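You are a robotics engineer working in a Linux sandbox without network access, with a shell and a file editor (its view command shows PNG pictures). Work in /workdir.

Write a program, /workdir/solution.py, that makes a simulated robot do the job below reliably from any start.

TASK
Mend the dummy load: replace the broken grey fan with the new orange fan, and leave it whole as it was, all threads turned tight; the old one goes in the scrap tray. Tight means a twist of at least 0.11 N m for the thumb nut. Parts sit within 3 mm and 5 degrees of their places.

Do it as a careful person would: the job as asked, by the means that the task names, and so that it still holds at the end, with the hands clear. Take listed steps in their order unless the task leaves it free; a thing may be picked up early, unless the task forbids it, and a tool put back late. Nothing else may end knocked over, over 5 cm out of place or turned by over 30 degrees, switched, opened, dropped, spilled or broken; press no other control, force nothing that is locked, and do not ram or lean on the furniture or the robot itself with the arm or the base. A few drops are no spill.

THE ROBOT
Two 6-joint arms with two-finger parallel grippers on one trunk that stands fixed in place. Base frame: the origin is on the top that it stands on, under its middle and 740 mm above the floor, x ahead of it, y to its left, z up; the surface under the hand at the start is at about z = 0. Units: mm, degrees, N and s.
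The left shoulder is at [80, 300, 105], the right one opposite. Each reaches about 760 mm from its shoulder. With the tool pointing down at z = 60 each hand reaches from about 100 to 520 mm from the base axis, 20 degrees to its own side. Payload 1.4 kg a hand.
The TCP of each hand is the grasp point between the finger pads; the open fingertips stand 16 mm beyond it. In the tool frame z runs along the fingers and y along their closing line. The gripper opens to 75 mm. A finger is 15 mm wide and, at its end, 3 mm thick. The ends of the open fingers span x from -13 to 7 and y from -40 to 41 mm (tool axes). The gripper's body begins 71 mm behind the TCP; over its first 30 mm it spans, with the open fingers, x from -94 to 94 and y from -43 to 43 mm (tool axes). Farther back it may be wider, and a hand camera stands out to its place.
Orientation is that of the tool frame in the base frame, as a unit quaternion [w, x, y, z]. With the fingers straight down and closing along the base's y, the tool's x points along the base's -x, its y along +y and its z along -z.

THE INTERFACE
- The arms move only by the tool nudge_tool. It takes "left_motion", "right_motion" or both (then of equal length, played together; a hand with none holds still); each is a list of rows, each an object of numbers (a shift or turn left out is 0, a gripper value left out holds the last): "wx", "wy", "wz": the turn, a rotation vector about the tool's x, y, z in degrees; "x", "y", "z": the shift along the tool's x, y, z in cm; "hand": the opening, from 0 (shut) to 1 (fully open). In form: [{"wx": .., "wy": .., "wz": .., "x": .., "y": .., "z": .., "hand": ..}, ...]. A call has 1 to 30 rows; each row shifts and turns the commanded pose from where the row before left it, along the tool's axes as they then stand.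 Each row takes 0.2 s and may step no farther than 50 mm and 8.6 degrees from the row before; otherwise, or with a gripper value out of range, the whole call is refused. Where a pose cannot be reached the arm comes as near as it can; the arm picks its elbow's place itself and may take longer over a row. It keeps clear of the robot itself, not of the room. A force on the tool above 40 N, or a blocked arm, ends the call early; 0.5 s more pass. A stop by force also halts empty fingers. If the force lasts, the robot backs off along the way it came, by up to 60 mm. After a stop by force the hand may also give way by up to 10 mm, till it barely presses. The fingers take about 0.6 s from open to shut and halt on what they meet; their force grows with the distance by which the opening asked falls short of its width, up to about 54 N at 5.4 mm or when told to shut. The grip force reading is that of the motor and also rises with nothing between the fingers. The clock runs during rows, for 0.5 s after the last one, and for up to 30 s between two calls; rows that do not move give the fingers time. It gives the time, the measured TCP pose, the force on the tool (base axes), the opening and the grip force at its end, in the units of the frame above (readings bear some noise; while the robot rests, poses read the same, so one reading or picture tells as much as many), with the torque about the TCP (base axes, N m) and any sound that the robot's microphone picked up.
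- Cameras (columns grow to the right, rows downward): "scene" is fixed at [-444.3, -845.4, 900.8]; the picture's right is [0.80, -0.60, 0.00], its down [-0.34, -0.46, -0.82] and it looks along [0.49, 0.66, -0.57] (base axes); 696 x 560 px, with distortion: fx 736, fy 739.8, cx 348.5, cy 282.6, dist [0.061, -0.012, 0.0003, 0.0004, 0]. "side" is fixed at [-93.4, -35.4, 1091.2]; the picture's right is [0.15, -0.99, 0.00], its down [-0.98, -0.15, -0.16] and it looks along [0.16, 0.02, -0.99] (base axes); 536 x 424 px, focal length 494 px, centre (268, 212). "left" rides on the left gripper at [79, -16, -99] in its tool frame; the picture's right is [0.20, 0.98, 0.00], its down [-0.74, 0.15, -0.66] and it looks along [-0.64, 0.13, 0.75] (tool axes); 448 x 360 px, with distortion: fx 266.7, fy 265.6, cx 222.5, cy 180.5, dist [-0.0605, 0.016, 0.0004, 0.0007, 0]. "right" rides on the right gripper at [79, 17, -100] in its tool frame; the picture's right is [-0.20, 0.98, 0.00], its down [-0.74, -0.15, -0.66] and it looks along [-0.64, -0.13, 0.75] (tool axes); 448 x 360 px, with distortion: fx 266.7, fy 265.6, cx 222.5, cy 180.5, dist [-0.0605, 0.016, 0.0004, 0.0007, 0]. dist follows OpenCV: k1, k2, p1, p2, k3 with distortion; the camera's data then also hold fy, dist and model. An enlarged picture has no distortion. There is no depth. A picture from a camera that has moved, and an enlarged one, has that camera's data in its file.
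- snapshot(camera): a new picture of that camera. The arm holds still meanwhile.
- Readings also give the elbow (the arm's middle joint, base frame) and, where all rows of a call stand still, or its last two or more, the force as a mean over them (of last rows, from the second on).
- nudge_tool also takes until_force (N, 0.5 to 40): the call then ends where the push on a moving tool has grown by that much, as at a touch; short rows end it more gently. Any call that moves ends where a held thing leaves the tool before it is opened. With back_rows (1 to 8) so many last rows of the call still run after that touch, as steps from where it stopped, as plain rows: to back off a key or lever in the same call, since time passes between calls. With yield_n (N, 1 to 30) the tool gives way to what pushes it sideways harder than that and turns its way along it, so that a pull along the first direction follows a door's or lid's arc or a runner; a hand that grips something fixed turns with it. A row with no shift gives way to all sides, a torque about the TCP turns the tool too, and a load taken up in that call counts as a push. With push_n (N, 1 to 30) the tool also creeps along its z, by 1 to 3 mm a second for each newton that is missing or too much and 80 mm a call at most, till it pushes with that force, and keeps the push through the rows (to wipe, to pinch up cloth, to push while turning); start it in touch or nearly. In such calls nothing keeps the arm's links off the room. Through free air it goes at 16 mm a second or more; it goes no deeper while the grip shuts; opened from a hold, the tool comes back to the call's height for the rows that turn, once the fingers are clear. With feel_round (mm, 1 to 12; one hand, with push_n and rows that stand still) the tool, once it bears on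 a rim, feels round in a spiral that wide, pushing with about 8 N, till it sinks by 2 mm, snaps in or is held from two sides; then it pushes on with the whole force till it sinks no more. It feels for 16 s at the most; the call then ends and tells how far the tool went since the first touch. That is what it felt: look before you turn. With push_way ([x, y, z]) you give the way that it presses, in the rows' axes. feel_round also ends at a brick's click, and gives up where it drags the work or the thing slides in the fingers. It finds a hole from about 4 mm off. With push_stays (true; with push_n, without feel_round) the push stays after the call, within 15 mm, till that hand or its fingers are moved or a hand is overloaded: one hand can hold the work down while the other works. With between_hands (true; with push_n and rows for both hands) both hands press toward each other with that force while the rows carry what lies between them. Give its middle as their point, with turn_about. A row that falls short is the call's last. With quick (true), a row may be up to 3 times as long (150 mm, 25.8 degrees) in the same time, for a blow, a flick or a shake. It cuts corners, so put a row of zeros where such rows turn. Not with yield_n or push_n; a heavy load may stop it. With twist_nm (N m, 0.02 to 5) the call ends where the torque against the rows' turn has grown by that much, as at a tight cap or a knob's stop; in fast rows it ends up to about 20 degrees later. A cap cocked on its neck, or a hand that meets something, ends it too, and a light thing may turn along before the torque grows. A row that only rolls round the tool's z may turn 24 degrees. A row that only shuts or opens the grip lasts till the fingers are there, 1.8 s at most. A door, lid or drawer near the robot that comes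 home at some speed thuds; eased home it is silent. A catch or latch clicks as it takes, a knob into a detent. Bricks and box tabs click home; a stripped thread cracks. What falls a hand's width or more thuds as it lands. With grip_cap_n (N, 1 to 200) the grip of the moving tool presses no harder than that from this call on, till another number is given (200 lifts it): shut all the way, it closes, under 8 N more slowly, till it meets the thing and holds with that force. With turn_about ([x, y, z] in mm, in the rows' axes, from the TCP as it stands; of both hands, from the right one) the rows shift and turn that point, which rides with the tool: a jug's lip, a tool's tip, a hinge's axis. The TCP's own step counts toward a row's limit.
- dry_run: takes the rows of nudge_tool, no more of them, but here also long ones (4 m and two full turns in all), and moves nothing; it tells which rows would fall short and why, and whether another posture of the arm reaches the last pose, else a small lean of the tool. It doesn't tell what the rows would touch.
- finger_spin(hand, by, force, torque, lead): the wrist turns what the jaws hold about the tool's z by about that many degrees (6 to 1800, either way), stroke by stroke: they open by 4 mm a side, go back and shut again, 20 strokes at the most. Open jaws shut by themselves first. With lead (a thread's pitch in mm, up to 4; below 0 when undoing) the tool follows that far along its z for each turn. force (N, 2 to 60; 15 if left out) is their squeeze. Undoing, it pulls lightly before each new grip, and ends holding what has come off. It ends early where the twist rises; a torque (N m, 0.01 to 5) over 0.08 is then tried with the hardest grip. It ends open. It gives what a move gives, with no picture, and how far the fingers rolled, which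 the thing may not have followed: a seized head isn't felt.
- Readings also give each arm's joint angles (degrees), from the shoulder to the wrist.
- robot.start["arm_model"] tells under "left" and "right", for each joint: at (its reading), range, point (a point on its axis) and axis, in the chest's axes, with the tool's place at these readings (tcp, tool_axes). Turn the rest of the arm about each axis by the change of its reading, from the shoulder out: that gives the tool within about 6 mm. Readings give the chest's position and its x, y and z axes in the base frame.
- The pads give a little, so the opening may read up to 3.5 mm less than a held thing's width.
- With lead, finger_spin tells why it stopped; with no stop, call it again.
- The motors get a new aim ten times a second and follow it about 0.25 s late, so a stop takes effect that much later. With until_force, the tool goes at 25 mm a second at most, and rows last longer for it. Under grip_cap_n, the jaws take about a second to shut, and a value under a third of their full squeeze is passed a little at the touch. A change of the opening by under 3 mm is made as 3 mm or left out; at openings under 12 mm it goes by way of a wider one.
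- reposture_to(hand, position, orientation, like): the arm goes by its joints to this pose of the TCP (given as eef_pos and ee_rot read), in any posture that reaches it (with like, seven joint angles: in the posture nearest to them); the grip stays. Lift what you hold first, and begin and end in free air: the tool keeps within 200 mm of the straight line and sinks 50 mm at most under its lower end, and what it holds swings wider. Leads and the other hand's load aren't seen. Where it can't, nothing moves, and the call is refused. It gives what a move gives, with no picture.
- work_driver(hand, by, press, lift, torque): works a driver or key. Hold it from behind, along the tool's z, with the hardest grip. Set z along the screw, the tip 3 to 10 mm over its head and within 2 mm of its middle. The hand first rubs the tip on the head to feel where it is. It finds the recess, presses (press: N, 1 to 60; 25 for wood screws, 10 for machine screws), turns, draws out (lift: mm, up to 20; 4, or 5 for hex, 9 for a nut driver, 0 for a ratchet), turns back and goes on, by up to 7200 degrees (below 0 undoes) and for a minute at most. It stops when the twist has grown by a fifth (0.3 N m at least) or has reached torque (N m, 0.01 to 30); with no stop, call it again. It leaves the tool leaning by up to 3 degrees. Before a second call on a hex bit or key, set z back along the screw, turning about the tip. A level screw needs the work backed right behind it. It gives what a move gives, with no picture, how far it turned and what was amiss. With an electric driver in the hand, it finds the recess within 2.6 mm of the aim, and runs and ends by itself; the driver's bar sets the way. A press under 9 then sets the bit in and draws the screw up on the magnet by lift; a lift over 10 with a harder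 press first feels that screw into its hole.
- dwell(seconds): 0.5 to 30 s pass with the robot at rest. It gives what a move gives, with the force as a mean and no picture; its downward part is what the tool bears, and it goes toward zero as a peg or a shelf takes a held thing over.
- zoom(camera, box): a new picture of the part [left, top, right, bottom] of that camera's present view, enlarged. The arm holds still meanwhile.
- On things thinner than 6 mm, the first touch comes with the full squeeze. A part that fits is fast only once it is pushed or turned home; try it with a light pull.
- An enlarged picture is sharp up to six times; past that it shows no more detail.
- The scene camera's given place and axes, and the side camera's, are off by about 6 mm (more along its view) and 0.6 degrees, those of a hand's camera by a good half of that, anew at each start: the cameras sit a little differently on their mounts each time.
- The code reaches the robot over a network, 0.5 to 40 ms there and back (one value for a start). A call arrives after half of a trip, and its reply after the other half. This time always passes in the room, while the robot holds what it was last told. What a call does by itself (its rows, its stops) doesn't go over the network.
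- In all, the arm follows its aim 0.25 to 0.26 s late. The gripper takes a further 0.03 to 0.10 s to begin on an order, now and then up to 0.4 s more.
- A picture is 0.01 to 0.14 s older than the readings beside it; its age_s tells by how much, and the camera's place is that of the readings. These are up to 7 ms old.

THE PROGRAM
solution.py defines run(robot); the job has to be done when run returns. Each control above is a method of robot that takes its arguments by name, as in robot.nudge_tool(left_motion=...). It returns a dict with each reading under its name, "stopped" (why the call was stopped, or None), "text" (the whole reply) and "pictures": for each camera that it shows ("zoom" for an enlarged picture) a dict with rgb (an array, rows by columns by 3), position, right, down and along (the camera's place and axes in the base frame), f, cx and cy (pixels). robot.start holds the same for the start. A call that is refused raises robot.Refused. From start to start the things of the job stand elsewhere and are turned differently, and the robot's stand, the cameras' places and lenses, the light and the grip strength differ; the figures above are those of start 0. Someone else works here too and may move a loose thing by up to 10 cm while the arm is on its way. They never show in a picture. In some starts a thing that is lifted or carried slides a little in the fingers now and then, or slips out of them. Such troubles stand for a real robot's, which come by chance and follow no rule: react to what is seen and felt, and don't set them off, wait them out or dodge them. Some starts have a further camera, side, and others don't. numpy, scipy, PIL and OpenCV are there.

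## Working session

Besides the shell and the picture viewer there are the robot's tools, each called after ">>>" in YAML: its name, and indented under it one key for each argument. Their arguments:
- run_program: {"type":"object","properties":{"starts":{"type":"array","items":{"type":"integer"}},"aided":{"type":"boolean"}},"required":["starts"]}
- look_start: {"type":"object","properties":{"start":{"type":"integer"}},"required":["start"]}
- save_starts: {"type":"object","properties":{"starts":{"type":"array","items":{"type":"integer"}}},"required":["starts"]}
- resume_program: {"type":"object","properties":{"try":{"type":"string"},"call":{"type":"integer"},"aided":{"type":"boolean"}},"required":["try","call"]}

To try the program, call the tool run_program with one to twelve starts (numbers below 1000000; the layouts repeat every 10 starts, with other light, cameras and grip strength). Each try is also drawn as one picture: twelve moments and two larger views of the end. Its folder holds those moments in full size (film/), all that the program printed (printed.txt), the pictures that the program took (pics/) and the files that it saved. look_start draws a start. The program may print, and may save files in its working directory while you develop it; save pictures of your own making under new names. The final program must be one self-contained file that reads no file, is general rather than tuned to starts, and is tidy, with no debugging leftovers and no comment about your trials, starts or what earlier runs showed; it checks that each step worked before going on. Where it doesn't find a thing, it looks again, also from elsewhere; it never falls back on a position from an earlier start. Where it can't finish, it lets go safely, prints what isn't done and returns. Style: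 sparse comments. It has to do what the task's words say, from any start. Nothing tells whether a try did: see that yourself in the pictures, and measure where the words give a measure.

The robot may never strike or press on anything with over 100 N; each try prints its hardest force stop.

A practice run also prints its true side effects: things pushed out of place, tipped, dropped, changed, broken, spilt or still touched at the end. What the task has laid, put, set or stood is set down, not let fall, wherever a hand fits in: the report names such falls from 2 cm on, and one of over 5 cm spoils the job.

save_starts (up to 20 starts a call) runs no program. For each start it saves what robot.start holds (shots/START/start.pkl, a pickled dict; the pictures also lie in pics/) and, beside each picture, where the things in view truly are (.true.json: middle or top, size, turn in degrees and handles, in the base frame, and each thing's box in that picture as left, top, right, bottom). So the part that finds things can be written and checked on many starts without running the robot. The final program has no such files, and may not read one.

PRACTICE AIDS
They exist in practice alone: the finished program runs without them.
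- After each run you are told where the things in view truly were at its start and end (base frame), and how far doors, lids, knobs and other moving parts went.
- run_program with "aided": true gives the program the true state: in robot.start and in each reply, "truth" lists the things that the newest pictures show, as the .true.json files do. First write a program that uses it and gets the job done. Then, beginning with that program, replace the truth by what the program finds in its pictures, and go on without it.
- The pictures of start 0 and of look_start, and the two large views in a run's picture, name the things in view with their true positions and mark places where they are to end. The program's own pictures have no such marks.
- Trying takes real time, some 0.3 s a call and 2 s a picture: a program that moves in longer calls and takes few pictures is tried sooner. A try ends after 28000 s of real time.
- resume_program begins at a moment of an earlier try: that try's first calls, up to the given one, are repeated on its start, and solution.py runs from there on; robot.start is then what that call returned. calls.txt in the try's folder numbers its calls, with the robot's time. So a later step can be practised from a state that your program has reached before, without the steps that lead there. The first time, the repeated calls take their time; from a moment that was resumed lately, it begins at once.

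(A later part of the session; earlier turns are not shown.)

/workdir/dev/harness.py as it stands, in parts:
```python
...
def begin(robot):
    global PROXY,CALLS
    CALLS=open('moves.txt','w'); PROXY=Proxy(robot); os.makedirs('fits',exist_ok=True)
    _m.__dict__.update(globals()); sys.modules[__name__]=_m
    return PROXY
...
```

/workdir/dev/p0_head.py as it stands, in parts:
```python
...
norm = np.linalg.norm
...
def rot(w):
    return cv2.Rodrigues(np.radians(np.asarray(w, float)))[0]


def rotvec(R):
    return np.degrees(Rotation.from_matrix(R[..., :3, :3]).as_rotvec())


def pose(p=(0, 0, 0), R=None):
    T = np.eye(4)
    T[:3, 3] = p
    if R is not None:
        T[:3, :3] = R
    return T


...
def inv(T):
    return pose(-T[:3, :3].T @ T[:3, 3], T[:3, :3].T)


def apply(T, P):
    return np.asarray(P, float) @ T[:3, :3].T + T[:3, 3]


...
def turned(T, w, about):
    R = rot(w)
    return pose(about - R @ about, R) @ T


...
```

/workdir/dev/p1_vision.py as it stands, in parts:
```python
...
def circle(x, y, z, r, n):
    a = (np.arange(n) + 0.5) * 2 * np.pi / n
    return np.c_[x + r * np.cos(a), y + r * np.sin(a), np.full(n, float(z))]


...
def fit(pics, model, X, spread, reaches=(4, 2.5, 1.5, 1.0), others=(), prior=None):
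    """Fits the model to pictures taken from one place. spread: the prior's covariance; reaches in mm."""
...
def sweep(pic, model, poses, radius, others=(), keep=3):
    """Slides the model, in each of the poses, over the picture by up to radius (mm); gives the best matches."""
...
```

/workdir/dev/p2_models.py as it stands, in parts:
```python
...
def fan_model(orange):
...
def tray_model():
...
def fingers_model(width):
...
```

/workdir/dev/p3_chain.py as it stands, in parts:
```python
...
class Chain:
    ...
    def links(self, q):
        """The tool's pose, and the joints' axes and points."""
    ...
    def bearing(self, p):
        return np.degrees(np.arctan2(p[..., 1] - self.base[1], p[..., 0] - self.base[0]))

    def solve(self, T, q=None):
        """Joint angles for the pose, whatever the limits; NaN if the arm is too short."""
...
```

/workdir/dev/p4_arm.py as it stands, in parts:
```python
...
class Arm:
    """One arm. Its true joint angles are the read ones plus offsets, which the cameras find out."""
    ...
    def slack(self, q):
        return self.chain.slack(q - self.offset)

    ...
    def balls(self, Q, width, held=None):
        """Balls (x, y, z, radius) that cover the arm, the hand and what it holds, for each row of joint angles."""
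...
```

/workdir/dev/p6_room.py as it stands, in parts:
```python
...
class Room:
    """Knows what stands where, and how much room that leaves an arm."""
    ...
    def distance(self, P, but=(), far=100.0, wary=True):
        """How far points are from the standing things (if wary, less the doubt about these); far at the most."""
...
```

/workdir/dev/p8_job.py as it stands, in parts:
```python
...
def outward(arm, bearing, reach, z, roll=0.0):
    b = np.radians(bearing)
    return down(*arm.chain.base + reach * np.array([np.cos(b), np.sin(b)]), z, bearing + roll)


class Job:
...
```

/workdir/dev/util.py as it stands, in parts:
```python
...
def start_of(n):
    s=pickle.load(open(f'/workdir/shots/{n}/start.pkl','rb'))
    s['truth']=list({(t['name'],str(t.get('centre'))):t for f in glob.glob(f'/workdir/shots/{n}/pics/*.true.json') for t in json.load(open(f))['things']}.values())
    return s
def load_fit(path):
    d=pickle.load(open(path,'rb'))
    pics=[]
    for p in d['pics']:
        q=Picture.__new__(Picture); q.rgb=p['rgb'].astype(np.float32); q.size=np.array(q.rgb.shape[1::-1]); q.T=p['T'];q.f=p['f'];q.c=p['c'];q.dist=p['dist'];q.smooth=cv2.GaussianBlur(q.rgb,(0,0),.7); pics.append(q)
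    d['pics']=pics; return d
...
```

```bash
cd /workdir && dev/log 017_start28 350 368; echo ....; dev/log 017_start28 430 460 330
```

```text
#351 t=492.6 right rows=1 {'grip_cap_n': 10} p=[215.7, -117.1, 111.8] F=[0.6, 2.8, 2.1] Mz=-0.05 w=19.8 g=12.7
#352 t=495.8 right rows=13 {'quick': True} p=[214.2, -121.1, 111.6] F=[1.1, 1.5, 1.3] Mz=0.05 w=20.2 g=8.4
#353 t=496.7 right rows=1 p=[214.0, -123.0, 111.2] F=[1.5, 0.6, 0.8] Mz=0.05 w=35.0 g=0.1
#354 t=500.2 right rows=15 {'quick': True} p=[215.3, -120.2, 111.5] F=[0.2, 1.4, 1.6] Mz=-0.04 w=35.0 g=0.0
 0355_095_measure share=0.63 n=453 d=[ 1.03 0.09 0.5 0.12 0.26 -0.31] 
 0356_096_look_on_load share=0.84 n=96 d=[ 0.18 -0.17 0.37 0.02 0.09 -0.03] 
 nut 10 [ 0.22 -0.01 0.82 -0.05 0.08 -0.03] [ 1.19 3.17 -1.13 -0.21 -0.2 0.09]
#357 t=502.3 right rows=1 {'grip_cap_n': 10} p=[216.0, -117.1, 111.8] F=[0.4, 2.2, 1.3] Mz=-0.06 w=19.9 g=12.4
#358 t=505.4 right rows=13 {'quick': True} p=[213.9, -117.6, 111.9] F=[1.9, 2.6, 1.1] Mz=0.05 w=20.3 g=9.2
#359 t=506.3 right rows=1 p=[214.0, -122.9, 110.5] F=[1.5, 0.1, 1.2] Mz=-0.03 w=35.2 g=0.0
#360 t=509.8 right rows=15 {'quick': True} p=[215.9, -119.3, 111.9] F=[0.1, 1.7, 0.9] Mz=0.0 w=35.2 g=0.0
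 0361_097_measure share=0.63 n=452 d=[ 1.64 -0.49 0.51 -0.08 0.09 -0.38] 
 0362_098_look_on_load share=0.83 n=95 d=[ 0.19 -0.21 0.44 0.04 0.2 0. ] 
 nut 11 [ 0.23 -0.05 0.78 -0.12 0.17 0. ] [ 1.06 1.89 -1.26 -0.31 -0.09 0.11]
#363 t=512.2 right rows=1 {'grip_cap_n': 10} p=[216.7, -117.9, 111.7] F=[-0.3, 2.2, 0.6] Mz=-0.07 w=19.8 g=13.7
#364 t=515.7 right rows=13 {'quick': True} p=[202.3, -116.8, 116.0] F=[-0.2, 0.8, 1.0] Mz=0.0 w=0.0 g=17.2 {'stopped': 'stopped in row 11 (right hand): the held thing left the tool; the commanded pose is now the measured
#365 t=516.4 reposture_to right rows=0 p=[202.1, -116.6, 116.1] F=[-1.1, 0.5, -0.2] Mz=-0.02 w=0.0 g=17.0
#366 t=517.3 right rows=1 p=[201.1, -117.2, 116.4] F=[0.3, 0.9, -0.7] Mz=-0.01 w=35.0 g=0.2
#367 t=520.8 right rows=15 {'quick': True} p=[216.4, -119.1, 111.3] F=[0.6, 2.5, 1.5] Mz=0.01 w=35.0 g=0.1
 0368_099_measure share=0.62 n=453 d=[ 1.13 0.13 0.5 0.09 0.18 -0.36] 
 0369_100_look_on_load share=0.85 n=96 d=[ 0.18 -0.2 0.4 0.02 0.18 0.06] 
 nut 12 [ 0.23 -0.05 0.7 -0.12 0.14 0.06] [ 0.15 2.13 -0.8 0.01 -0.08 0.18]
....
#431 t=607.5 right rows=2 p=[148.3, -122.0, 113.7] F=[0.5, 0.9, 0.3] Mz=0.03 w=19.4 g=35.7
#432 t=608.4 right rows=2 p=[148.1, -122.0, 112.5] F=[-0.6, -0.1, 0.7] Mz=-0.04 w=19.4 g=35.6
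#433 t=609.3 right rows=2 p=[147.6, -122.1, 114.5] F=[0.7, 1.4, 0.1] Mz=0.0 w=19.4 g=36.0
 0434_122_measure share=0.74 n=439 d=[ 0.47 -0.58 0.26 0.69 0.06 -0.73] 
 aligned [-0.39 1.39 9.54 0.59 -0.04 -0.32]
#435 t=610.3 right rows=2 p=[146.7, -123.5, 113.4] F=[-0.1, 0.8, 0.8] Mz=-0.02 w=19.4 g=35.7
#436 t=611.2 right rows=2 p=[147.6, -123.9, 113.2] F=[-0.9, 1.1, -0.1] Mz=-0.04 w=19.4 g=35.9
#437 t=612.1 right rows=2 p=[146.7, -123.1, 113.6] F=[1.3, 1.1, 0.6] Mz=0.04 w=19.4 g=36.1
 0438_123_measure share=0.74 n=443 d=[ 0.42 0.37 -0.03 0.78 0.07 -0.5 ] 
 aligned [ 0.31 -0.74 8.72 -0.09 -0.23 -0.12]
#439 t=613.1 right rows=2 p=[147.4, -122.6, 113.6] F=[0.8, 1.3, -0.5] Mz=-0.04 w=19.4 g=35.7
 0440_124_measure share=0.74 n=443 d=[ 0.81 0.12 0.28 0.79 -0.04 -0.6 ] 
 aligned [-0.1 0.08 8.54 0.05 -0.04 -0.17]
#441 t=614.6 right rows=5 p=[147.1, -121.5, 110.0] F=[0.9, 0.2, 7.3] Mz=-0.03 w=19.4 g=36.0
 0442_125_in_hand share=0.79 n=69 d=[-0.2 -0.03 0.22 -0.69 -0.52 -0.01] 
 0443_126_measure share=0.74 n=427 d=[ 0.32 0.22 0.09 0.73 -0.04 -0.53] 
 lowered [-0.66 0.69 5.29 0.05 -0.53 -0.13] 6.0 [0.9, 0.2, 7.3] dum[185,-133,41]y-46t0 ora[183,-136,61]y-46t0 fan[185,-134,80]y-46t0 thu[150,-132,92]y-160t0 thu[221,-133,88]y-179t0 gre[179,165,17]y92t0 scr[172,184,14]y-88t0
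#444 t=615.6 right rows=2 p=[148.0, -123.0, 112.8] F=[1.6, -0.3, -1.5] Mz=0.0 w=19.4 g=35.8
 0445_127_measure share=0.65 n=448 d=[ 0.65 0.14 1.29 0.22 -0.53 -0.82] 
 at 5 [ 0.66 -0.05 7.38 0.05 0.77 0.16]
#446 t=616.8 right rows=2 p=[146.6, -123.4, 113.6] F=[1.1, -0.4, -0.2] Mz=0.07 w=19.4 g=36.2
#447 t=617.8 right rows=2 p=[146.6, -122.6, 112.4] F=[-1.7, -1.0, -1.9] Mz=0.02 w=19.2 g=34.2
#448 t=618.7 right rows=2 p=[147.1, -122.6, 114.0] F=[0.2, 0.2, -2.7] Mz=0.05 w=19.1 g=33.9
 0449_128_measure share=0.73 n=440 d=[ 1.14 -0.18 0.45 0.68 -0.11 -0.42] 
 aligned [-0.81 -0.12 8.94 0.11 -0.54 -0.42]
#450 t=619.6 right rows=2 p=[148.9, -123.7, 113.2] F=[-1.7, -0.6, -2.2] Mz=-0.01 w=19.1 g=34.0
#451 t=620.6 right rows=2 p=[148.1, -122.9, 114.2] F=[0.2, -0.5, -1.6] Mz=0.03 w=19.1 g=34.2
 0452_129_measure share=0.73 n=446 d=[ 0.32 0.14 0.18 0.76 0.1 -0.44] 
 aligned [ 0.6 0.46 9.49 0.22 -0.26 -0.18]
#453 t=621.5 right rows=2 p=[147.5, -122.7, 113.4] F=[-1.1, -1.4, -0.8] Mz=-0.04 w=19.1 g=34.2
 0454_130_measure share=0.74 n=442 d=[ 0.25 -0. -0.02 0.71 0.04 -0.32] 
 aligned [-0.21 0.38 9.09 -0.04 0.16 0.03]
#455 t=623.1 right rows=5 p=[147.2, -122.7, 111.1] F=[1.0, 1.3, 9.1] Mz=0.03 w=19.1 g=34.1
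 0456_131_in_hand share=0.75 n=66 d=[ 0.81 0.16 -1.43 1.1 -0.92 0.23] 
 0457_132_measure share=0.75 n=434 d=[ 0.56 -0.19 -0.25 0.59 -0.08 -0.41] 
 lowered [-0.08 1.07 5.4 1.3 0.37 0.33] 6.0 [1.0, 1.3, 9.1] dum[185,-133,41]y-46t0 ora[183,-136,61]y-46t0 fan[185,-134,80]y-46t0 thu[150,-133,92]y-152t3 thu[220,-134,88]y-179t0 gre[179,165,17]y92t0 scr[172,184,14]y-88t0
#458 t=624.1 right rows=2 p=[147.1, -123.1, 114.6] F=[-1.0, -2.2, -1.4] Mz=0.03 w=19.1 g=34.1
 0459_133_measure share=0.73 n=444 d=[-0.08 -1.12 -0.1 0.38 0.2 -0.31] 
 at 5 [-0.08 1.16 8.64 0.29 -0.21 -0.09]
#460 t=625.1 right rows=2 p=[146.7, -123.6, 114.7] F=[-1.0, -1.3, -0.9] Mz=-0.01 w=19.1 g=33.8
 0461_134_measure share=0.73 n=449 d=[ 0.22 -0.71 0.06 0.49 0.07 -0.3 ] 
 aligned [ 0.16 -0.02 8.86 0.02 -0.24 -0.09]
```

```bash
cd /workdir && dev/log 017_start23 166 184 200| grep -v "^ *File\|^ *\(raise\|goal\|self\)"; dev/log 017_start28 170 189 200 | grep "measure\|identify"; python3 - <<'EOF'
import cv2,glob,numpy as np
fs=[glob.glob(f'/workdir/runs/017_start{s}/fits/{n}_*.jpg')[0] for s,n in((23,'0170'),(28,'0174'),(23,'0457'),(28,'0355'))]
ims=[cv2.resize(cv2.imread(f),(784,630)) for f in fs]
cv2.imwrite('/workdir/v/a.jpg',np.vstack([np.hstack(ims[:2]),np.hstack(ims[2:])]))
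EOF
```

```text
#166 t=264.6 left rows=8 p=[338.8, 305.0, 112.7] F=[0.3, -0.2, -2.5] Mz=0.01 w=59.5 g=38.9
 0167_034_in_hand share=0.79 n=180 d=[-0.48 0.06 0.33 0.01 0.12 -0.09] 
#168 t=270.2 left rows=24 p=[437.4, 554.4, 54.5] F=[4.4, 3.2, 0.0] Mz=-0.04 w=59.5 g=39.4
 0169_035_in_hand share=0.74 n=180 d=[-0.02 0.02 0.01 -0.02 -0.08 -0.03] 
 0170_036_measure share=0.42 n=165 d=[-12.16 -0.17 3.79 0.29 -0.45 -1.51] 
 TROUBLE Lost('the tray is not where it was') Traceback (most recent call last):
 ~~~~~~~~~~~~~^^^^^^^^^^^^^^^^^^^^^^^^^^^^
 ~~~~~~~~~^^^^^^^^^^^
<run_path>.Lost: the tray is not where it was
 dum[342,303,41]y-79t0 ora[135,28,13]y62t0 fan[296,123,8]y-60t0 thu[255,458,12]y-169t0 thu[233,224,12]y-6t0 gre[439,540,42]y-20t2 scr[436,555,14]y-111t0
#171 t=271.9 left rows=4 p=[453.5, 566.3, 80.5] F=[-5.4, -4.0, -2.7] Mz=-0.02 w=59.5 g=38.9
 identify tray scene [430. 530. 0.] 0.5597907220631229 226 [444.24 556.19 -7.37] 68.66949670716653
#176 t=278.7 left rows=19 p=[456.2, 568.8, 58.3] F=[4.3, 3.2, -0.4] Mz=-0.02 w=59.5 g=39.7
 0177_037_in_hand share=0.71 n=180 d=[ 0.01 0.01 0.02 -0.08 -0.03 0.01] 
 0178_038_measure share=0.91 n=185 d=[-23.73 1.3 4.26 0.84 -0.12 -0.38] 
#179 t=280.4 left rows=4 p=[430.5, 569.9, 32.5] F=[3.5, 2.3, -1.0] Mz=0.04 w=59.5 g=38.9
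#180 t=281.5 left rows=3 p=[433.3, 567.7, 30.8] F=[2.8, 2.2, 3.0] Mz=-0.02 w=59.5 g=39.3
#181 t=282.2 reposture_to left rows=0 p=[432.6, 568.1, 30.6] F=[-1.1, -1.0, 0.3] Mz=0.02 w=59.5 g=39.1
#182 t=283.1 left rows=1 p=[432.6, 567.9, 30.5] F=[-1.2, -0.6, -0.6] Mz=-0.05 w=74.5 g=0.1
#183 t=284.5 left rows=4 p=[432.5, 567.5, 61.7] F=[-0.6, 0.0, -1.7] Mz=0.05 w=74.5 g=0.1
 0184_039_measure share=0.73 n=231 d=[0.39 0.04 0.25 0.41 0.01 0.16] 
 done 3 put the grey fan in the tray wall 545 cpu 22 dum[342,303,41]y-79t0 ora[135,28,13]y62t0 fan[296,123,8]y-60t0 thu[233,224,12]y-6t0 gre[437,553,17]y39t0 scr[436,555,14]y-111t0
 0174_035_measure share=0.48 n=135 d=[-18.53 7.93 0.88 0.19 0.24 0.17] 
 identify tray side [190. 170. 0.] 0.5103411833399866 226 [182.93 181.61 1.61] 91.47753883083116
 0183_037_measure share=0.90 n=157 d=[-19.76 9.4 5.12 0.81 -0.01 -0.03] 
 0189_038_measure share=0.79 n=229 d=[ 0.53 -0.83 0.17 0.29 0.17 0.19] 
```

View /workdir/v/a.jpg

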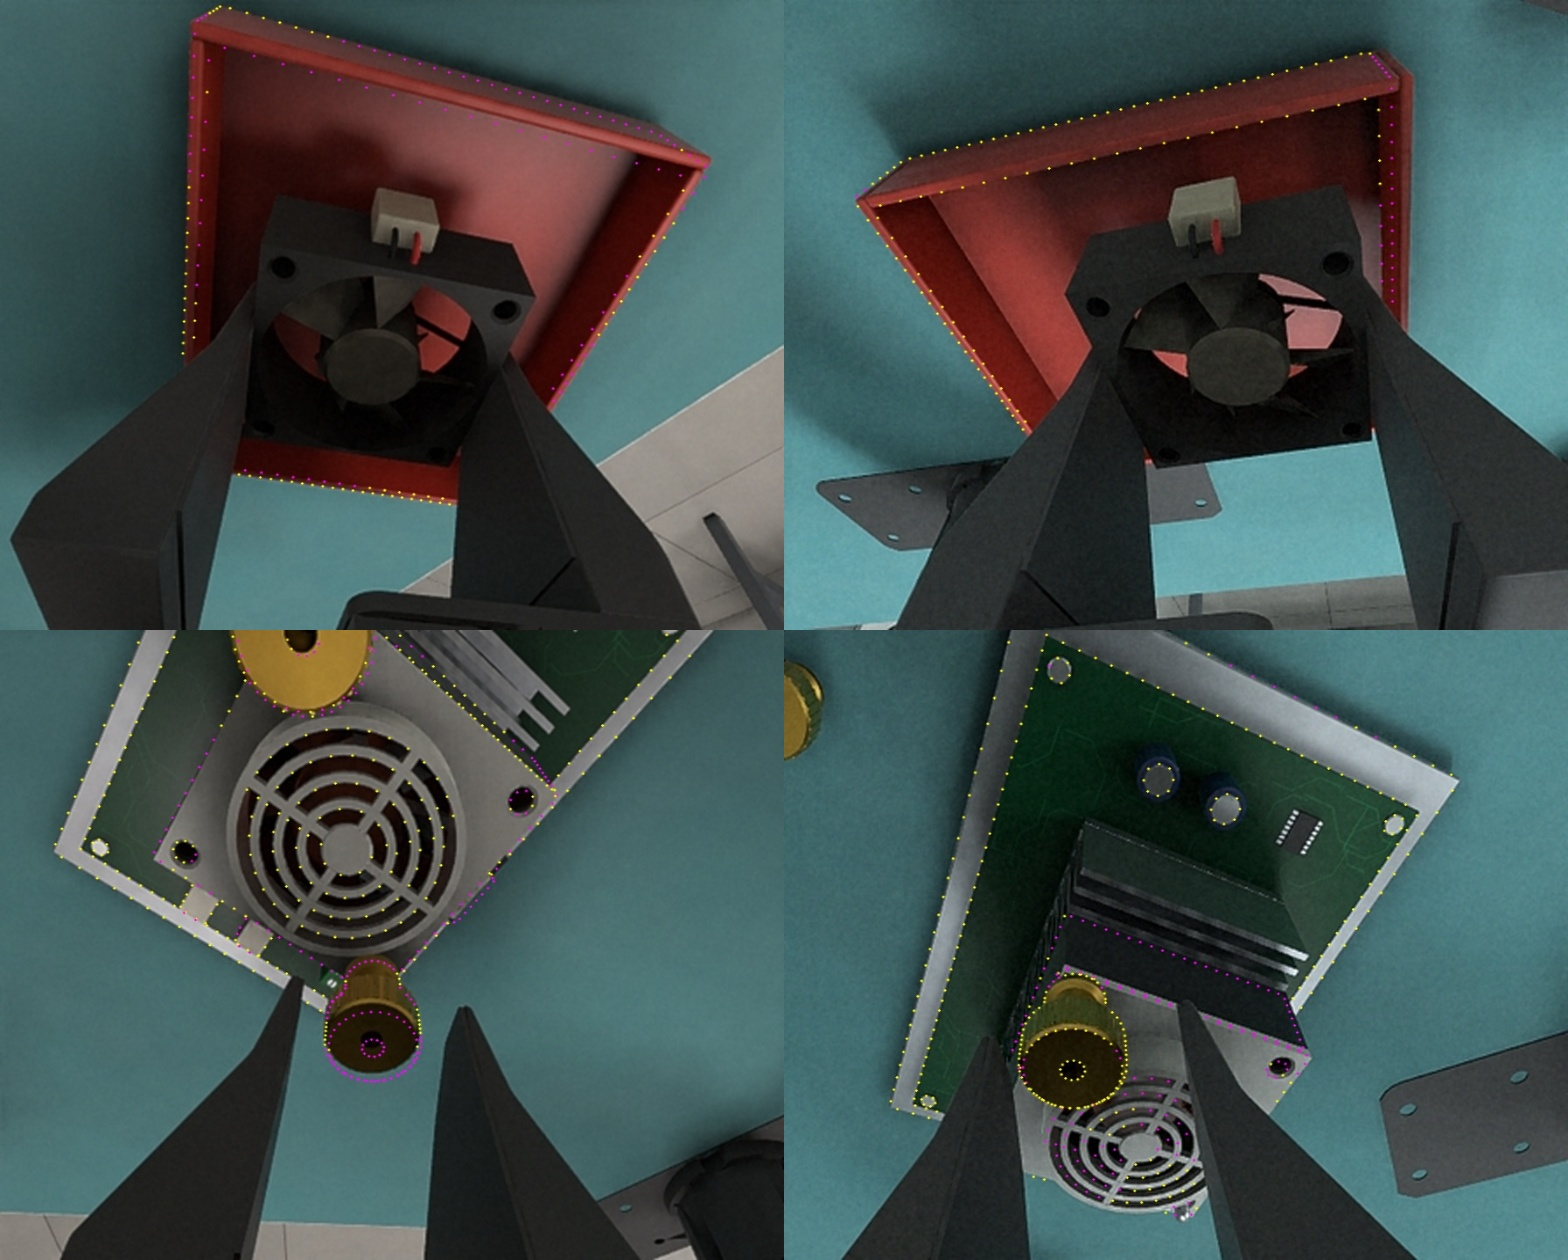

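```bash
cd /workdir && cat > dev/x9.py <<'EOF'
def run(robot):
    robot=begin(robot); j=Job(robot); rng=np.random.default_rng(int(abs(robot.start['left_eef_pos'][0])*10)); out=[]; W=time.time()
    for k in range(700):
        arm=j.arms[k%2]
        while True:
            b,r,z,roll=rng.uniform((-147,110,15,-115),(147,300,160,115)); r=110+190*rng.random()**1.7
            if k%3==0: b=-np.sign(arm.chain.base[1])*rng.uniform(50,147); r=rng.uniform(130,420)
            T=outward(arm,b,r,z,roll)@pose(R=rot((0,rng.choice([0,0,25,-25]),0)))
            q=arm.chain.solve(T)
            if arm.slack(q)>3: break
        A=arm.read; d,w=(T[:3,3]-A[:3,3])@A[:3,:3],rotvec(inv(A)@T)
        row=dict(zip(("x","y","z","wx","wy","wz"),np.r_[d/10,w].tolist()))
        o=robot.dry_run(**{arm.side+'_motion':[row]})
        out.append((arm.side,T,q,o['text']))
        if k<6: print(round(b),round(r),round(z),round(roll),{a:b for a,b in o.items() if a!='truth'})
    pickle.dump(out,open('dry.pkl','wb')); print(time.time()-W)
EOF
dev/build dev/x9.py
cat > /tmp/t1.py <<'EOF'
def say(*a): pass
for s,n in((23,'0170'),(28,'0174')):
    d=load_fit(glob.glob(f'/workdir/runs/017_start{s}/fits/{n}_*.pkl')[0]); M=tray_model()
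    others=[(fingers_model(59.5),d['others'][0]),(fan_model(False),d['others'][1])]
    print(np.sqrt(np.diag(d['spread'])))
    for reaches in((4,3,2,1.5,1),(8,6,4,3,2,1.5,1),(12,8,6,4,3,2,1.5,1)):
        guess,spread=d['guess'],d['spread']; dev=np.sqrt(np.diag(spread)); reach,turn=2.5*dev[:3].max(),2*dev[5]
        centre,n=apply(guess,M.centre),int(min(turn,180)/4)
        poses=[turned(guess,(0,0,4*k),centre) for k in range(-n,n+1)]
        print(reaches,[round(float(fit(d['pics'],M,X,spread,reaches,others,guess).share),2) for X in sweep(d['pics'][0],M,poses,max(reach,8),others,4)])
EOF
dev/mk /tmp/t1.py
```

```text
[14.17 14.26  2.02  0.36  0.4   6.03]
(4, 3, 2, 1.5, 1) [0.42, 0.33, 0.31, 0.41]
(8, 6, 4, 3, 2, 1.5, 1) [0.81, 0.57, 0.35, 0.41]
(12, 8, 6, 4, 3, 2, 1.5, 1) [0.81, 0.57, 0.57, 0.41]
[14.36 14.11  2.24  0.44  0.3   6.03]
(4, 3, 2, 1.5, 1) [0.48, 0.3, 0.47, 0.18]
(8, 6, 4, 3, 2, 1.5, 1) [0.75, 0.75, 0.46, 0.87]
(12, 8, 6, 4, 3, 2, 1.5, 1) [0.87, 0.87, 0.46, 0.87]
```

>>> run_program:
  starts: [1,8]

```text
start 1: the program ran to its end; ended at 4 s after 700 calls; force stops 0; side effects: none; picture: runs/018_start1/film.png
truly, at the start (base frame, mm): dummy load middle [171.0, 69.0, 41.0], turned -62.0 degrees; new orange fan middle [101.0, -149.0, 13.0], turned -140.0 degrees; white fan guard middle [171.0, 69.0, 81.0], turned -62.0 degrees; thumb nut middle [137.0, 79.0, 88.0], turned -62.0 degrees; thumb nut middle [205.0, 58.0, 88.0], turned -62.0 degrees; broken grey fan middle [168.0, 67.0, 61.0], turned -62.0 degrees; scrap tray top [236.0, 324.0, 4.0], turned -78.0 degrees; scrap tray middle [236.0, 324.0, 14.0], turned -78.0 degrees; fan leaflet middle [449.0, 195.0, 133.0], turned -94.0 degrees
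truly, at the end (base frame, mm): dummy load middle [171.0, 69.0, 41.0], turned -62.0 degrees; new orange fan middle [101.0, -149.0, 13.0], turned -140.0 degrees; white fan guard middle [171.0, 69.0, 81.0], turned -62.0 degrees; thumb nut middle [137.0, 79.0, 88.0], turned -62.0 degrees; thumb nut middle [205.0, 58.0, 88.0], turned -62.0 degrees; broken grey fan middle [168.0, 67.0, 61.0], turned -62.0 degrees; scrap tray top [236.0, 324.0, 4.0], turned -78.0 degrees; scrap tray middle [236.0, 324.0, 14.0], turned -78.0 degrees; fan leaflet middle [449.0, 195.0, 133.0], turned -94.0 degrees
-144 320 124 21 {'stopped': None, 'text': 'every row is in reach', 'every row is in reach': '', 'pictures': {}}
-8 212 136 -43 {'stopped': None, 'text': 'every row is in reach', 'every row is in reach': '', 'pictures': {}}
-76 110 57 1 {'stopped': None, 'text': "left hand would fall short: row 1 (row 1: the arm would meet the robot's body; short by 88.0 mm and 26.0 degrees; no clear posture reaches the last pose from here)", 'left hand would fall short': "row 1 (row 1: the arm would meet the robot's body; short by 88.0 mm and 26.0 degrees; no clear posture reaches the last pose from here)", 'pictures': {}}
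113 187 85 47 {'stopped': None, 'text': "right hand would fall short: row 1 (row 1: the arm would meet the robot's body; short by 110.0 mm and 40.0 degrees; another posture of the arm reaches the last pose)", 'right hand would fall short': "row 1 (row 1: the arm would meet the robot's body; short by 110.0 mm and 40.0 degrees; another posture of the arm reaches the last pose)", 'pictures': {}}
-72 206 19 44 {'stopped': None, 'text': 'every row is in reach', 'every row is in reach': '', 'pictures': {}}
12 185 58 -41 {'stopped': None, 'text': 'every row is in reach', 'every row is in reach': '', 'pictures': {}}
132.69282507896423

start 8: the program ran to its end; ended at 5 s after 700 calls; force stops 0; side effects: none; picture: runs/018_start8/film.png
truly, at the start (base frame, mm): dummy load middle [184.0, -133.0, 41.0], turned -45.0 degrees; new orange fan middle [261.0, 52.0, 13.0], turned 66.0 degrees; white fan guard middle [184.0, -133.0, 81.0], turned -45.0 degrees; thumb nut middle [149.0, -133.0, 88.0], turned -45.0 degrees; thumb nut middle [219.0, -133.0, 88.0], turned -45.0 degrees; broken grey fan middle [182.0, -136.0, 61.0], turned -45.0 degrees; scrap tray top [172.0, 184.0, 4.0], turned -89.0 degrees; scrap tray middle [172.0, 184.0, 14.0], turned -89.0 degrees; fan leaflet middle [452.0, -41.0, 133.0], turned -98.0 degrees
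truly, at the end (base frame, mm): dummy load middle [184.0, -133.0, 41.0], turned -45.0 degrees; new orange fan middle [261.0, 52.0, 13.0], turned 66.0 degrees; white fan guard middle [184.0, -133.0, 81.0], turned -45.0 degrees; thumb nut middle [149.0, -133.0, 88.0], turned -45.0 degrees; thumb nut middle [219.0, -133.0, 88.0], turned -45.0 degrees; broken grey fan middle [182.0, -136.0, 61.0], turned -45.0 degrees; scrap tray top [172.0, 184.0, 4.0], turned -89.0 degrees; scrap tray middle [172.0, 184.0, 14.0], turned -89.0 degrees; fan leaflet middle [452.0, -41.0, 133.0], turned -98.0 degrees
-56 272 44 -1 {'stopped': None, 'text': 'every row is in reach', 'every row is in reach': '', 'pictures': {}}
-23 215 113 -47 {'stopped': None, 'text': 'every row is in reach', 'every row is in reach': '', 'pictures': {}}
29 231 47 -62 {'stopped': None, 'text': 'every row is in reach', 'every row is in reach': '', 'pictures': {}}
69 196 90 -106 {'stopped': None, 'text': 'every row is in reach', 'every row is in reach': '', 'pictures': {}}
70 200 81 30 {'stopped': None, 'text': 'every row is in reach', 'every row is in reach': '', 'pictures': {}}
-7 183 86 20 {'stopped': None, 'text': 'every row is in reach', 'every row is in reach': '', 'pictures': {}}
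140.6088581085205
```

```bash
cd /workdir && cat > /tmp/t2.py <<'EOF'
import re,collections
def say(*a): pass
class R:
    def __init__(s,st): s.start=st
rows=[]
for n in (1,8):
    st=start_of(n); arms={s:Arm(R(st),s) for s in('left','right')}
    for side,T,q,text in pickle.load(open(f'runs/018_start{n}/dry.pkl','rb')):
        rows.append((arms[side],T,q,text))
print(collections.Counter(re.sub(r'[\d.]+','',t)[5:] for *_,t in rows).most_common(20))
im=np.full((900,1500,3),255,np.uint8)
for arm,T,q,text in rows:
    s=np.sign(arm.chain.base[1]); r=norm(T[:2,3]-arm.chain.base); b=arm.chain.bearing(T[:3,3])*s
    c=(0,160,0) if 'every' in text else (255,0,0) if 'another posture' in text else (0,0,255) if 'body' in text else (0,200,200)
    cv2.circle(im,(int(250+T[0,3]*1.2),int(800-T[1,3]*s*1.2-100)),3,c,-1)
    if b>-55: cv2.circle(im,(int(800+(r-100)*3),int(440-T[2,3]*2.5)),3,c,-1); cv2.circle(im,(int(800+(r-100)*3),int(680-q[5]*1.8)),3,c,-1)
cv2.circle(im,(250,700),5,(0,0,0),-1); cv2.circle(im,(322,340),5,(0,0,0),-1)
for r in range(100,301,20): cv2.putText(im,str(r),(785+(r-100)*3,460),0,.4,(0,0,0))
cv2.imwrite('v/a.png',im)
pickle.dump([(a.side,T,q,t) for a,T,q,t in rows],open('dev/dry.pkl','wb'))
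EOF
dev/mk /tmp/t2.py
```

```text
[(' row is in reach', 808), (" hand would fall short: row  (row : the arm would meet the robot's body; short by  mm and  degrees; another posture of the arm reaches the last pose)", 120), ("hand would fall short: row  (row : the arm would meet the robot's body; short by  mm and  degrees; another posture of the arm reaches the last pose)", 104), ("hand would fall short: row  (row : the arm would meet the robot's body; short by  mm and  degrees; no clear posture reaches the last pose from here)", 48), (" hand would fall short: row  (row : the arm would meet the robot's body; short by  mm and  degrees; no clear posture reaches the last pose from here)", 48), ("hand would fall short: row  (row : the arm would meet the robot's body; short by  mm and  degrees; no clear posture reaches the last pose from here; it does with the tool turned by [-, , ] degrees about the base axes)", 29), (" hand would fall short: row  (row : the arm would meet the robot's body; short by  mm and  degrees; no clear posture reaches the last pose from here; it does with the tool turned by [, , ] degrees about the base axes)", 27), ("hand would fall short: row  (row : the arm would meet the robot's body; short by  mm and  degrees; no clear posture reaches the last pose from here; it does with the tool turned by [-, -, ] degrees about the base axes)", 24), ("hand would fall short: row  (row : the arm would meet the robot's body; short by  mm and  degrees; no clear posture reaches the last pose from here; it does with the tool turned by [, , ] degrees about the base axes)", 22), (' hand would fall short: row  (row : joint  at its end ( is at the shoulder); short by  mm and  degrees; another posture of the arm reaches the last pose)', 21), (" hand would fall short: row  (row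 : the arm would meet the robot's body; short by  mm and  degrees; no clear posture reaches the last pose from here; it does with the tool turned by [-, , ] degrees about the base axes)", 21), (" hand would fall short: row  (row : the arm would meet the robot's body; short by  mm and  degrees; no clear posture reaches the last pose from here; it does with the tool turned by [, -, ] degrees about the base axes)", 19), ('hand would fall short: row  (row : joint  at its end ( is at the shoulder); short by  mm and  degrees; another posture of the arm reaches the last pose)', 16), ("hand would fall short: row  (row : the arm would meet the robot's body; short by  mm and  degrees; no clear posture reaches the last pose from here; it does with the tool turned by [-, -, -] degrees about the base axes)", 10), (" hand would fall short: row  (row : the arm would meet the robot's body; short by  mm and  degrees; no clear posture reaches the last pose from here; it does with the tool turned by [, , -] degrees about the base axes)", 9), ("hand would fall short: row  (row : the arm would meet the robot's body; short by  mm and  degrees; no clear posture reaches the last pose from here; it does with the tool turned by [, , -] degrees about the base axes)", 8), (" hand would fall short: row  (row : the arm would meet the robot's body; short by  mm and  degrees; no clear posture reaches the last pose from here; it does with the tool turned by [-, -, -] degrees about the base axes)", 8), ('hand would fall short: row  (row : joint  at its end ( is at the shoulder); short by  mm and  degrees; no clear posture reaches the last pose from here)', 8), (" hand would fall short: row  (row : the arm would meet the robot's body; short by  mm and  degrees; no clear posture reaches the last pose from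 here; it does with the tool turned by [, -, -] degrees about the base axes)", 7), ("hand would fall short: row  (row : the arm would meet the robot's body; short by  mm and  degrees; no clear posture reaches the last pose from here; it does with the tool turned by [-, , -] degrees about the base axes)", 7)]
```

View /workdir/v/a.png

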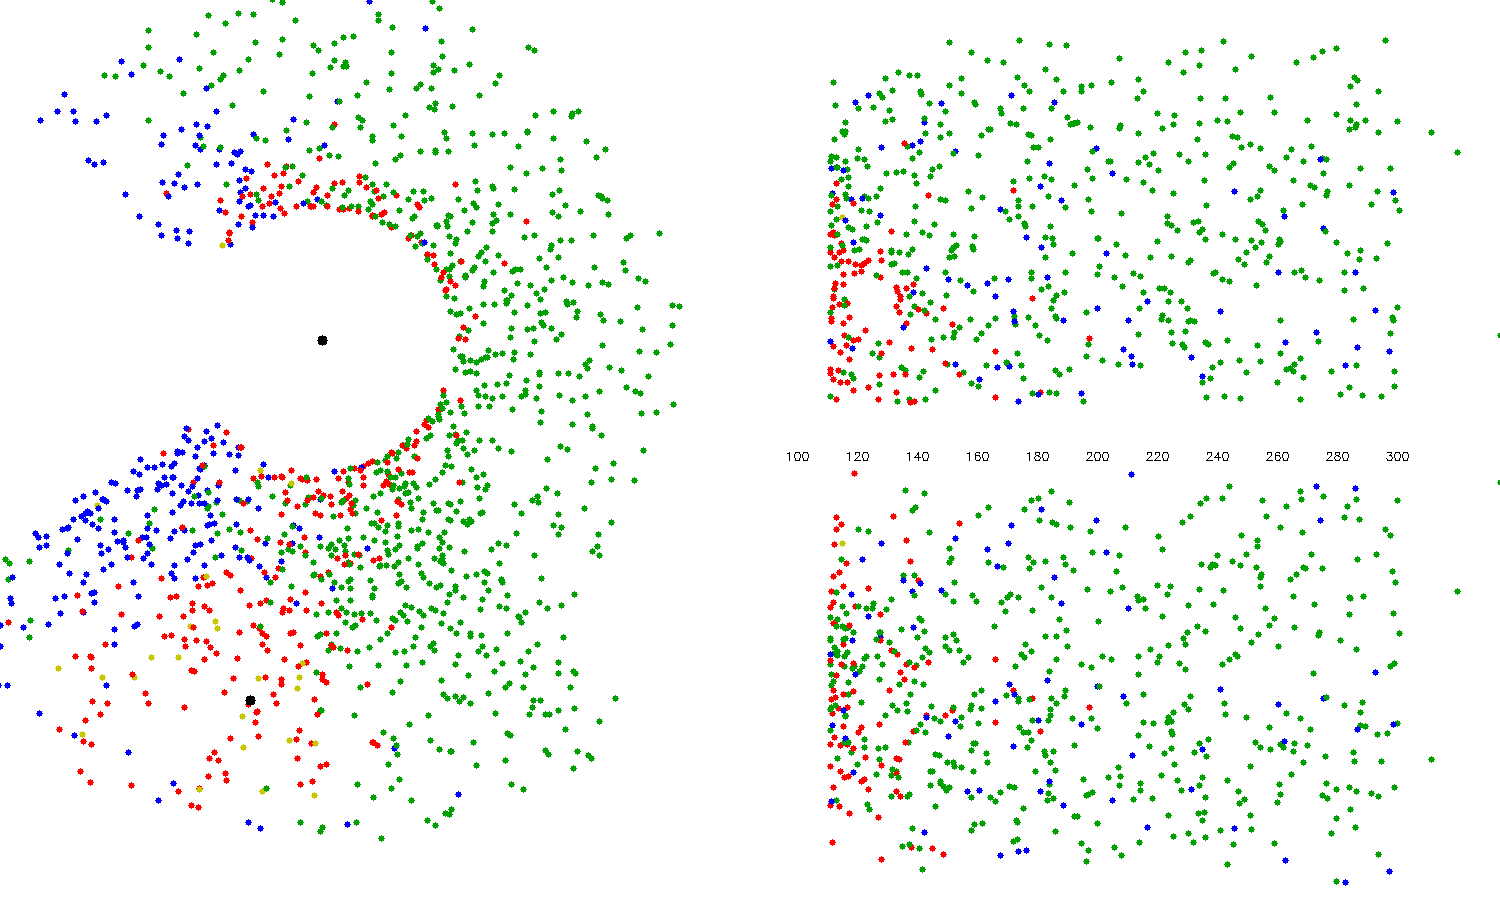

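```bash
cd /workdir && cat > /tmp/t3.py <<'EOF'
def say(*a): pass
class R:
    def __init__(s,st): s.start=st
st=start_of(1); arms={s:Arm(R(st),s) for s in('left','right')}; room=Room(list(arms.values()))
D=pickle.load(open('dev/dry.pkl','rb'))
def seg(P,a,b):
    t=np.clip((P-a)@(b-a)/((b-a)@(b-a)),0,1); return norm(P-a-t[:,None]*(b-a),axis=1)
F=[]
for side,T,q,text in D:
    arm=arms[side]; P,rad=arm.balls(q[None],75); P=P[0]; J=arm.chain.links(q)[2]
    hand=np.arange(len(P))<len(P)-12
    d1=(seg(P,J[1],J[2])-rad)[hand]; d2=(seg(P,np.r_[arm.chain.base,0],np.r_[arm.chain.base,70])-rad)[hand]; d3=(norm(P-J[1],axis=1)-rad)[hand]
    dm=room.distance(P,far=150.)-rad
    lab=0 if 'every' in text else 1 if 'another posture' in text else 2
    F.append((lab,d1.min(),d1.argmin(),d2.min(),d2.argmin(),d3.min(),dm.min(),dm.argmin(),q[2],q[5],np.sign(arm.chain.base[1]),*T[:3,3]))
F=np.array(F); g=F[F[:,0]==0]; r=F[F[:,0]==2]
print('green min upper,base,shoulder,mast'); 
for c in(1,3,5,6): print(np.sort(g[:,c])[:40:2].round())
far=r[r[:,6]>45]; print(len(far))
print(far[np.argsort(-far[:,1])][:45].round())
near=r[r[:,1]>70]; print(near[np.argsort(-near[:,6])][:25].round())
EOF
dev/mk /tmp/t3.py
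```

```text
green min upper,base,shoulder,mast
[33. 35. 38. 38. 40. 41. 43. 43. 44. 45. 46. 48. 49. 49. 49. 50. 50. 50. 51. 51.]
[64. 72. 74. 76. 77. 77. 78. 80. 80. 81. 81. 82. 83. 83. 83. 84. 84. 84. 85. 85.]
[44. 49. 50. 51. 51. 52. 52. 53. 54. 55. 55. 56. 57. 57. 57. 58. 58. 59. 60. 60.]
[-41. -36. -32. -31. -28. -27. -20. -18. -18. -17. -12. -11. -11.  -9.  -8.  -6.  -6.  -4.  -4.  -2.]
133
[[   2.   81.   40.   94.   33.   81.   58.   59.  149.   73.   -1.  109. -150.   19.]
 [   2.   80.   33.   92.   33.   80.   51.   59.  146.  -68.    1.  126.  163.   20.]
 [   2.   75.   24.   82.   18.   75.  105.   48.  130.   20.   -1.  135. -387.   66.]
 [   2.   75.   46.  107.    1.  102.  105.   48.  125.   14.    1.  105.  425.   60.]
 [   2.   73.   40.   75.   32.   73.  105.   46.  153.   67.   -1.  123. -165.   16.]
 [   2.   72.   15.   87.   15.   72.  105.   48.  147.   87.    1.   14.  446.   26.]
 [   2.   71.   33.   89.   33.   71.   51.   14.  146.   72.   -1.   -5. -164.   41.]
 [   2.   70.   16.   96.   13.   70.   49.   31.  138.   41.    1.   48.  166.   60.]
 [   2.   68.   33.   76.   33.   68.  105.   48.  149.   66.   -1.   -6. -420.   15.]
 [   2.   67.   46.   86.   16.   68.  105.   48.  146.  -44.   -1.   77. -431.   19.]
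 [   2.   67.   33.   90.   33.   67.  105.   48.  140.  -44.    1.  -21.  406.   51.]
 [   2.   65.   16.   89.   16.   65.  105.   48.  140.  -97.   -1.   30. -445.   53.]
 [   2.   64.   33.   89.   33.   64.  105.   48.  140.   55.   -1.   91. -436.   52.]
 [   2.   64.   33.   69.   33.   64.  105.   48.  144.  -38.    1.  -17.  389.   20.]
 [   2.   61.   16.   68.   16.   61.   66.   59.  149.  -57.   -1.  124. -192.   15.]
 [   2.   59.   33.   70.   33.   59.  105.   48.  148.   51.   -1.   53. -423.   21.]
 [   2.   59.   16.   91.   16.   59.   67.   31.  136. -103.   -1.   84. -163.   75.]
 [   2.   57.   15.   63.   16.   57.  105.   48.  151.  -76.   -1.  175. -250.   16.]
 [   2.   57.   46.   80.   46.   57.   61.   51.  147.   36.   -1.  107. -418.   65.]
 [   2.   57.   16.   78.   16.   57.  105.   48.  143.  -43.   -1.   16. -414.   44.]
 [   2.   57.   33.   83.   33.   57.   68.   51.  146.   41.   -1.  112. -407.   70.]
 [   2.   56.   33.   68.   33.   56.  105.   48.  145.  -47.    1.   55.  427.   35.]
 [   2.   56.   32.   72.   33.   56.   54.   59.  146.  104.   -1.   81. -168.   28.]
 [   2.   55.   14.   73.   14.   55.  105.   48.  147.  -93.   -1.  -25. -416.   36.]
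 [   2.   55.   33.   64.   33.   55.  105.   48.  144.  -36.    1.   75.  409.   27.]
 [   2.   54.   15.   81.   16.   54.  105.   48.  141.   77.    1.   11.  426.   61.]
 [   2.   54.   33.   78.   33.   54.   80.   46.  142.   61.   -1.  112. -179.   52.]
 [   2.   53.   30.   70.   18.   53.  105.   48.  135.   31.   -1.   51. -411.   73.]
 [   2.   53.   33.   67.   33.   53.  105.   48.  147.   40.   -1.   78. -409.   28.]
 [   2.   53.   16.   69.    1.   53.  105.   48.  137.   32.    1.   65.  411.   56.]
 [   2.   53.   16.   78.   16.   53.  105.   48.  142.  -62.   -1.   97. -427.   53.]
 [   2.   53.   16.   79.   16.   53.  105.   48.  141.  -65.   -1.   41. -432.   56.]
 [   2.   52.   16.   75.   16.   52.  105.   48.  142.  -52.   -1.   26. -428.   61.]
 [   2.   51.   33.   72.   30.   51.  105.   48.  139.  -36.    1.  110.  404.   54.]
 [   2.   51.   33.   82.   33.   51.   64.   15.  139.   68.   -1.   30. -173.   69.]
 [   2.   49.   30.   75.   21.   49.  105.   48.  136.   43.   -1.   51. -411.   83.]
 [   2.   49.   16.   76.   16.   49.   71.   59.  141.  -55.   -1.  116. -188.   56.]
 [   2.   49.   14.   61.   14.   49.  105.   48.  150.   91.    1.   70.  431.   26.]
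 [   2.   49.   31.   66.   31.   49.  105.   48.  148.  -93.    1.  141.  411.   36.]
 [   2.   48.   40.   53.   33.   48.   55.   59.  153.  -75.    1.   73.  185.   16.]
 [   2.   48.   33.   76.   33.   48.   53.   59.  141.   74.   -1.    3. -184.   63.]
 [   2.   47.   33.   67.   33.   47.   50.   59.  145.   61.   -1.   10. -187.   41.]
 [   2.   47.   33.   79.   33.   47.   65.   14.  140.  -80.    1.   57.  173.   78.]
 [   2.   46.   33.   70.   33.   46.   58.   59.  145.   81.   -1.   61. -170.   53.]
 [   2.   46.   15.   69.   15.   46.   91.   46.  143.   57.    1.   67.  169.   69.]]
[[   2.   75.   24.   82.   18.   75.  105.   48.  130.   20.   -1.  135. -387.   66.]
 [   2.   75.   46.  107.    1.  102.  105.   48.  125.   14.    1.  105.  425.   60.]
 [   2.   72.   15.   87.   15.   72.  105.   48.  147.   87.    1.   14.  446.   26.]
 [   2.   73.   40.   75.   32.   73.  105.   46.  153.   67.   -1.  123. -165.   16.]
 [   2.   81.   40.   94.   33.   81.   58.   59.  149.   73.   -1.  109. -150.   19.]
 [   2.   80.   33.   92.   33.   80.   51.   59.  146.  -68.    1.  126.  163.   20.]
 [   2.   71.   33.   89.   33.   71.   51.   14.  146.   72.   -1.   -5. -164.   41.]
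 [   2.   70.   16.   96.   13.   70.   49.   31.  138.   41.    1.   48.  166.   60.]
 [   2.  211.   45.  350.   33.  322.   31.   53.   66.   75.   -1. -228.  -29.  124.]
 [   2.   74.   33.   97.   33.   74.   25.   59.  139.  -52.    1.   85.  156.   51.]
 [   2.   96.   16.  109.    1.   96.   25.   31.  132.   33.    1.   26.  154.   38.]
 [   2.  127.   46.  201.    1.  183.   12.   54.  103.   17.    1.  -93.  133.   46.]
 [   2.  177.   46.  269.   46.  240.    7.   54.   85.  -27.    1. -119.   -3.   61.]
 [   2.  206.   32.  249.   33.  220.    6.   55.  101.   85.   -1. -144.  -87.  116.]
 [   2.  219.   45.  312.   31.  289.    5.   54.   93.   92.   -1. -237.  -53.   94.]
 [   2.  192.   46.  277.   46.  250.    4.   46.   85.  -31.    1. -125.  -12.   40.]
 [   2.   76.   46.   87.   33.   78.    4.   59.  140.  -37.    1.   83.  171.   22.]
 [   2.  214.   16.  248.   16.  223.    3.   55.  104.   73.    1. -140.   74.   83.]
 [   2.  213.   45.  303.   33.  276.    2.   46.   85.  -69.    1. -159.   26.  106.]
 [   2.   97.   46.  139.    1.  123.   -1.   31.  122.   16.    1.   45.  135.   28.]
 [   2.  219.   45.  292.   16.  275.   -1.   53.   97.   68.    1. -201.   65.   23.]
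 [   2.  143.   16.  165.   16.  143.   -2.   34.  127.   95.    1.  -36.   95.   52.]
 [   2.  216.   45.  285.   16.  263.   -5.   54.   96.   53.    1. -145.   36.   58.]
 [   2.  160.   46.  186.   46.  163.   -5.   34.  124.  -51.    1.  118.   60.   15.]
 [   2.  197.   46.  238.   46.  212.   -6.   55.  111.   40.    1. -107.   71.   34.]]
```

```bash
cd /workdir && cat > dev/x9.py <<'EOF'
def run(robot):
    robot=begin(robot); j=Job(robot); out=[]; W=time.time(); arm=j.arms[0]
    for tilt in(0,25,-25):
      for z in(20,40,65,90,115,145):
        for roll in range(-110,111,20):
            Ts=[outward(arm,20,r,z,roll)@pose(R=rot((0,tilt,0))) for r in [280]+list(range(235,94,-5))]
            A=arm.read; rows=[]
            for T in Ts:
                d,w=(T[:3,3]-A[:3,3])@A[:3,:3],rotvec(inv(A)@T); A=T
                rows.append(dict(zip(("x","y","z","wx","wy","wz"),np.r_[d/10,w].tolist())))
            o=robot.dry_run(left_motion=rows)
            out.append((tilt,z,roll,Ts,o['text']))
            if len(out)<4: print(o['text'])
    pickle.dump(out,open('dry.pkl','wb')); print(time.time()-W)
EOF
dev/build dev/x9.py
```

```text
(no output)
```

>>> run_program:
  starts: [1]
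  aided: true

```text
start 1: the program ran to its end; ended at 2 s after 216 calls; force stops 0; side effects: none; picture: runs/019_start1/film.png
truly, at the start (base frame, mm): dummy load middle [171.0, 69.0, 41.0], turned -62.0 degrees; new orange fan middle [101.0, -149.0, 13.0], turned -140.0 degrees; white fan guard middle [171.0, 69.0, 81.0], turned -62.0 degrees; thumb nut middle [137.0, 79.0, 88.0], turned -62.0 degrees; thumb nut middle [205.0, 58.0, 88.0], turned -62.0 degrees; broken grey fan middle [168.0, 67.0, 61.0], turned -62.0 degrees; scrap tray top [236.0, 324.0, 4.0], turned -78.0 degrees; scrap tray middle [236.0, 324.0, 14.0], turned -78.0 degrees; fan leaflet middle [449.0, 195.0, 133.0], turned -94.0 degrees
truly, at the end (base frame, mm): dummy load middle [171.0, 69.0, 41.0], turned -62.0 degrees; new orange fan middle [101.0, -149.0, 13.0], turned -140.0 degrees; white fan guard middle [171.0, 69.0, 81.0], turned -62.0 degrees; thumb nut middle [137.0, 79.0, 88.0], turned -62.0 degrees; thumb nut middle [205.0, 58.0, 88.0], turned -62.0 degrees; broken grey fan middle [168.0, 67.0, 61.0], turned -62.0 degrees; scrap tray top [236.0, 324.0, 4.0], turned -78.0 degrees; scrap tray middle [236.0, 324.0, 14.0], turned -78.0 degrees; fan leaflet middle [449.0, 195.0, 133.0], turned -94.0 degrees
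left hand would fall short: row 22, 23, 24, 25, 26, 27, 28, 29, 30 (row 22: the arm would meet the robot's body; short by 5.0 mm and 0.0 degrees; no clear posture reaches the last pose from here)
left hand would fall short: row 24, 25, 26, 27, 28, 29, 30 (row 24: the arm would meet the robot's body; short by 3.0 mm and 0.0 degrees; no clear posture reaches the last pose from here; it does with the tool turned by [-10.0, 28.0, 0.0] degrees about the base axes)
left hand would fall short: row 25, 26, 27, 28, 29, 30 (row 25: the arm would meet the robot's body; short by 4.0 mm and 0.0 degrees; no clear posture reaches the last pose from here; it does with the tool turned by [-19.0, 23.0, 0.0] degrees about the base axes)
68.80453109741211
```

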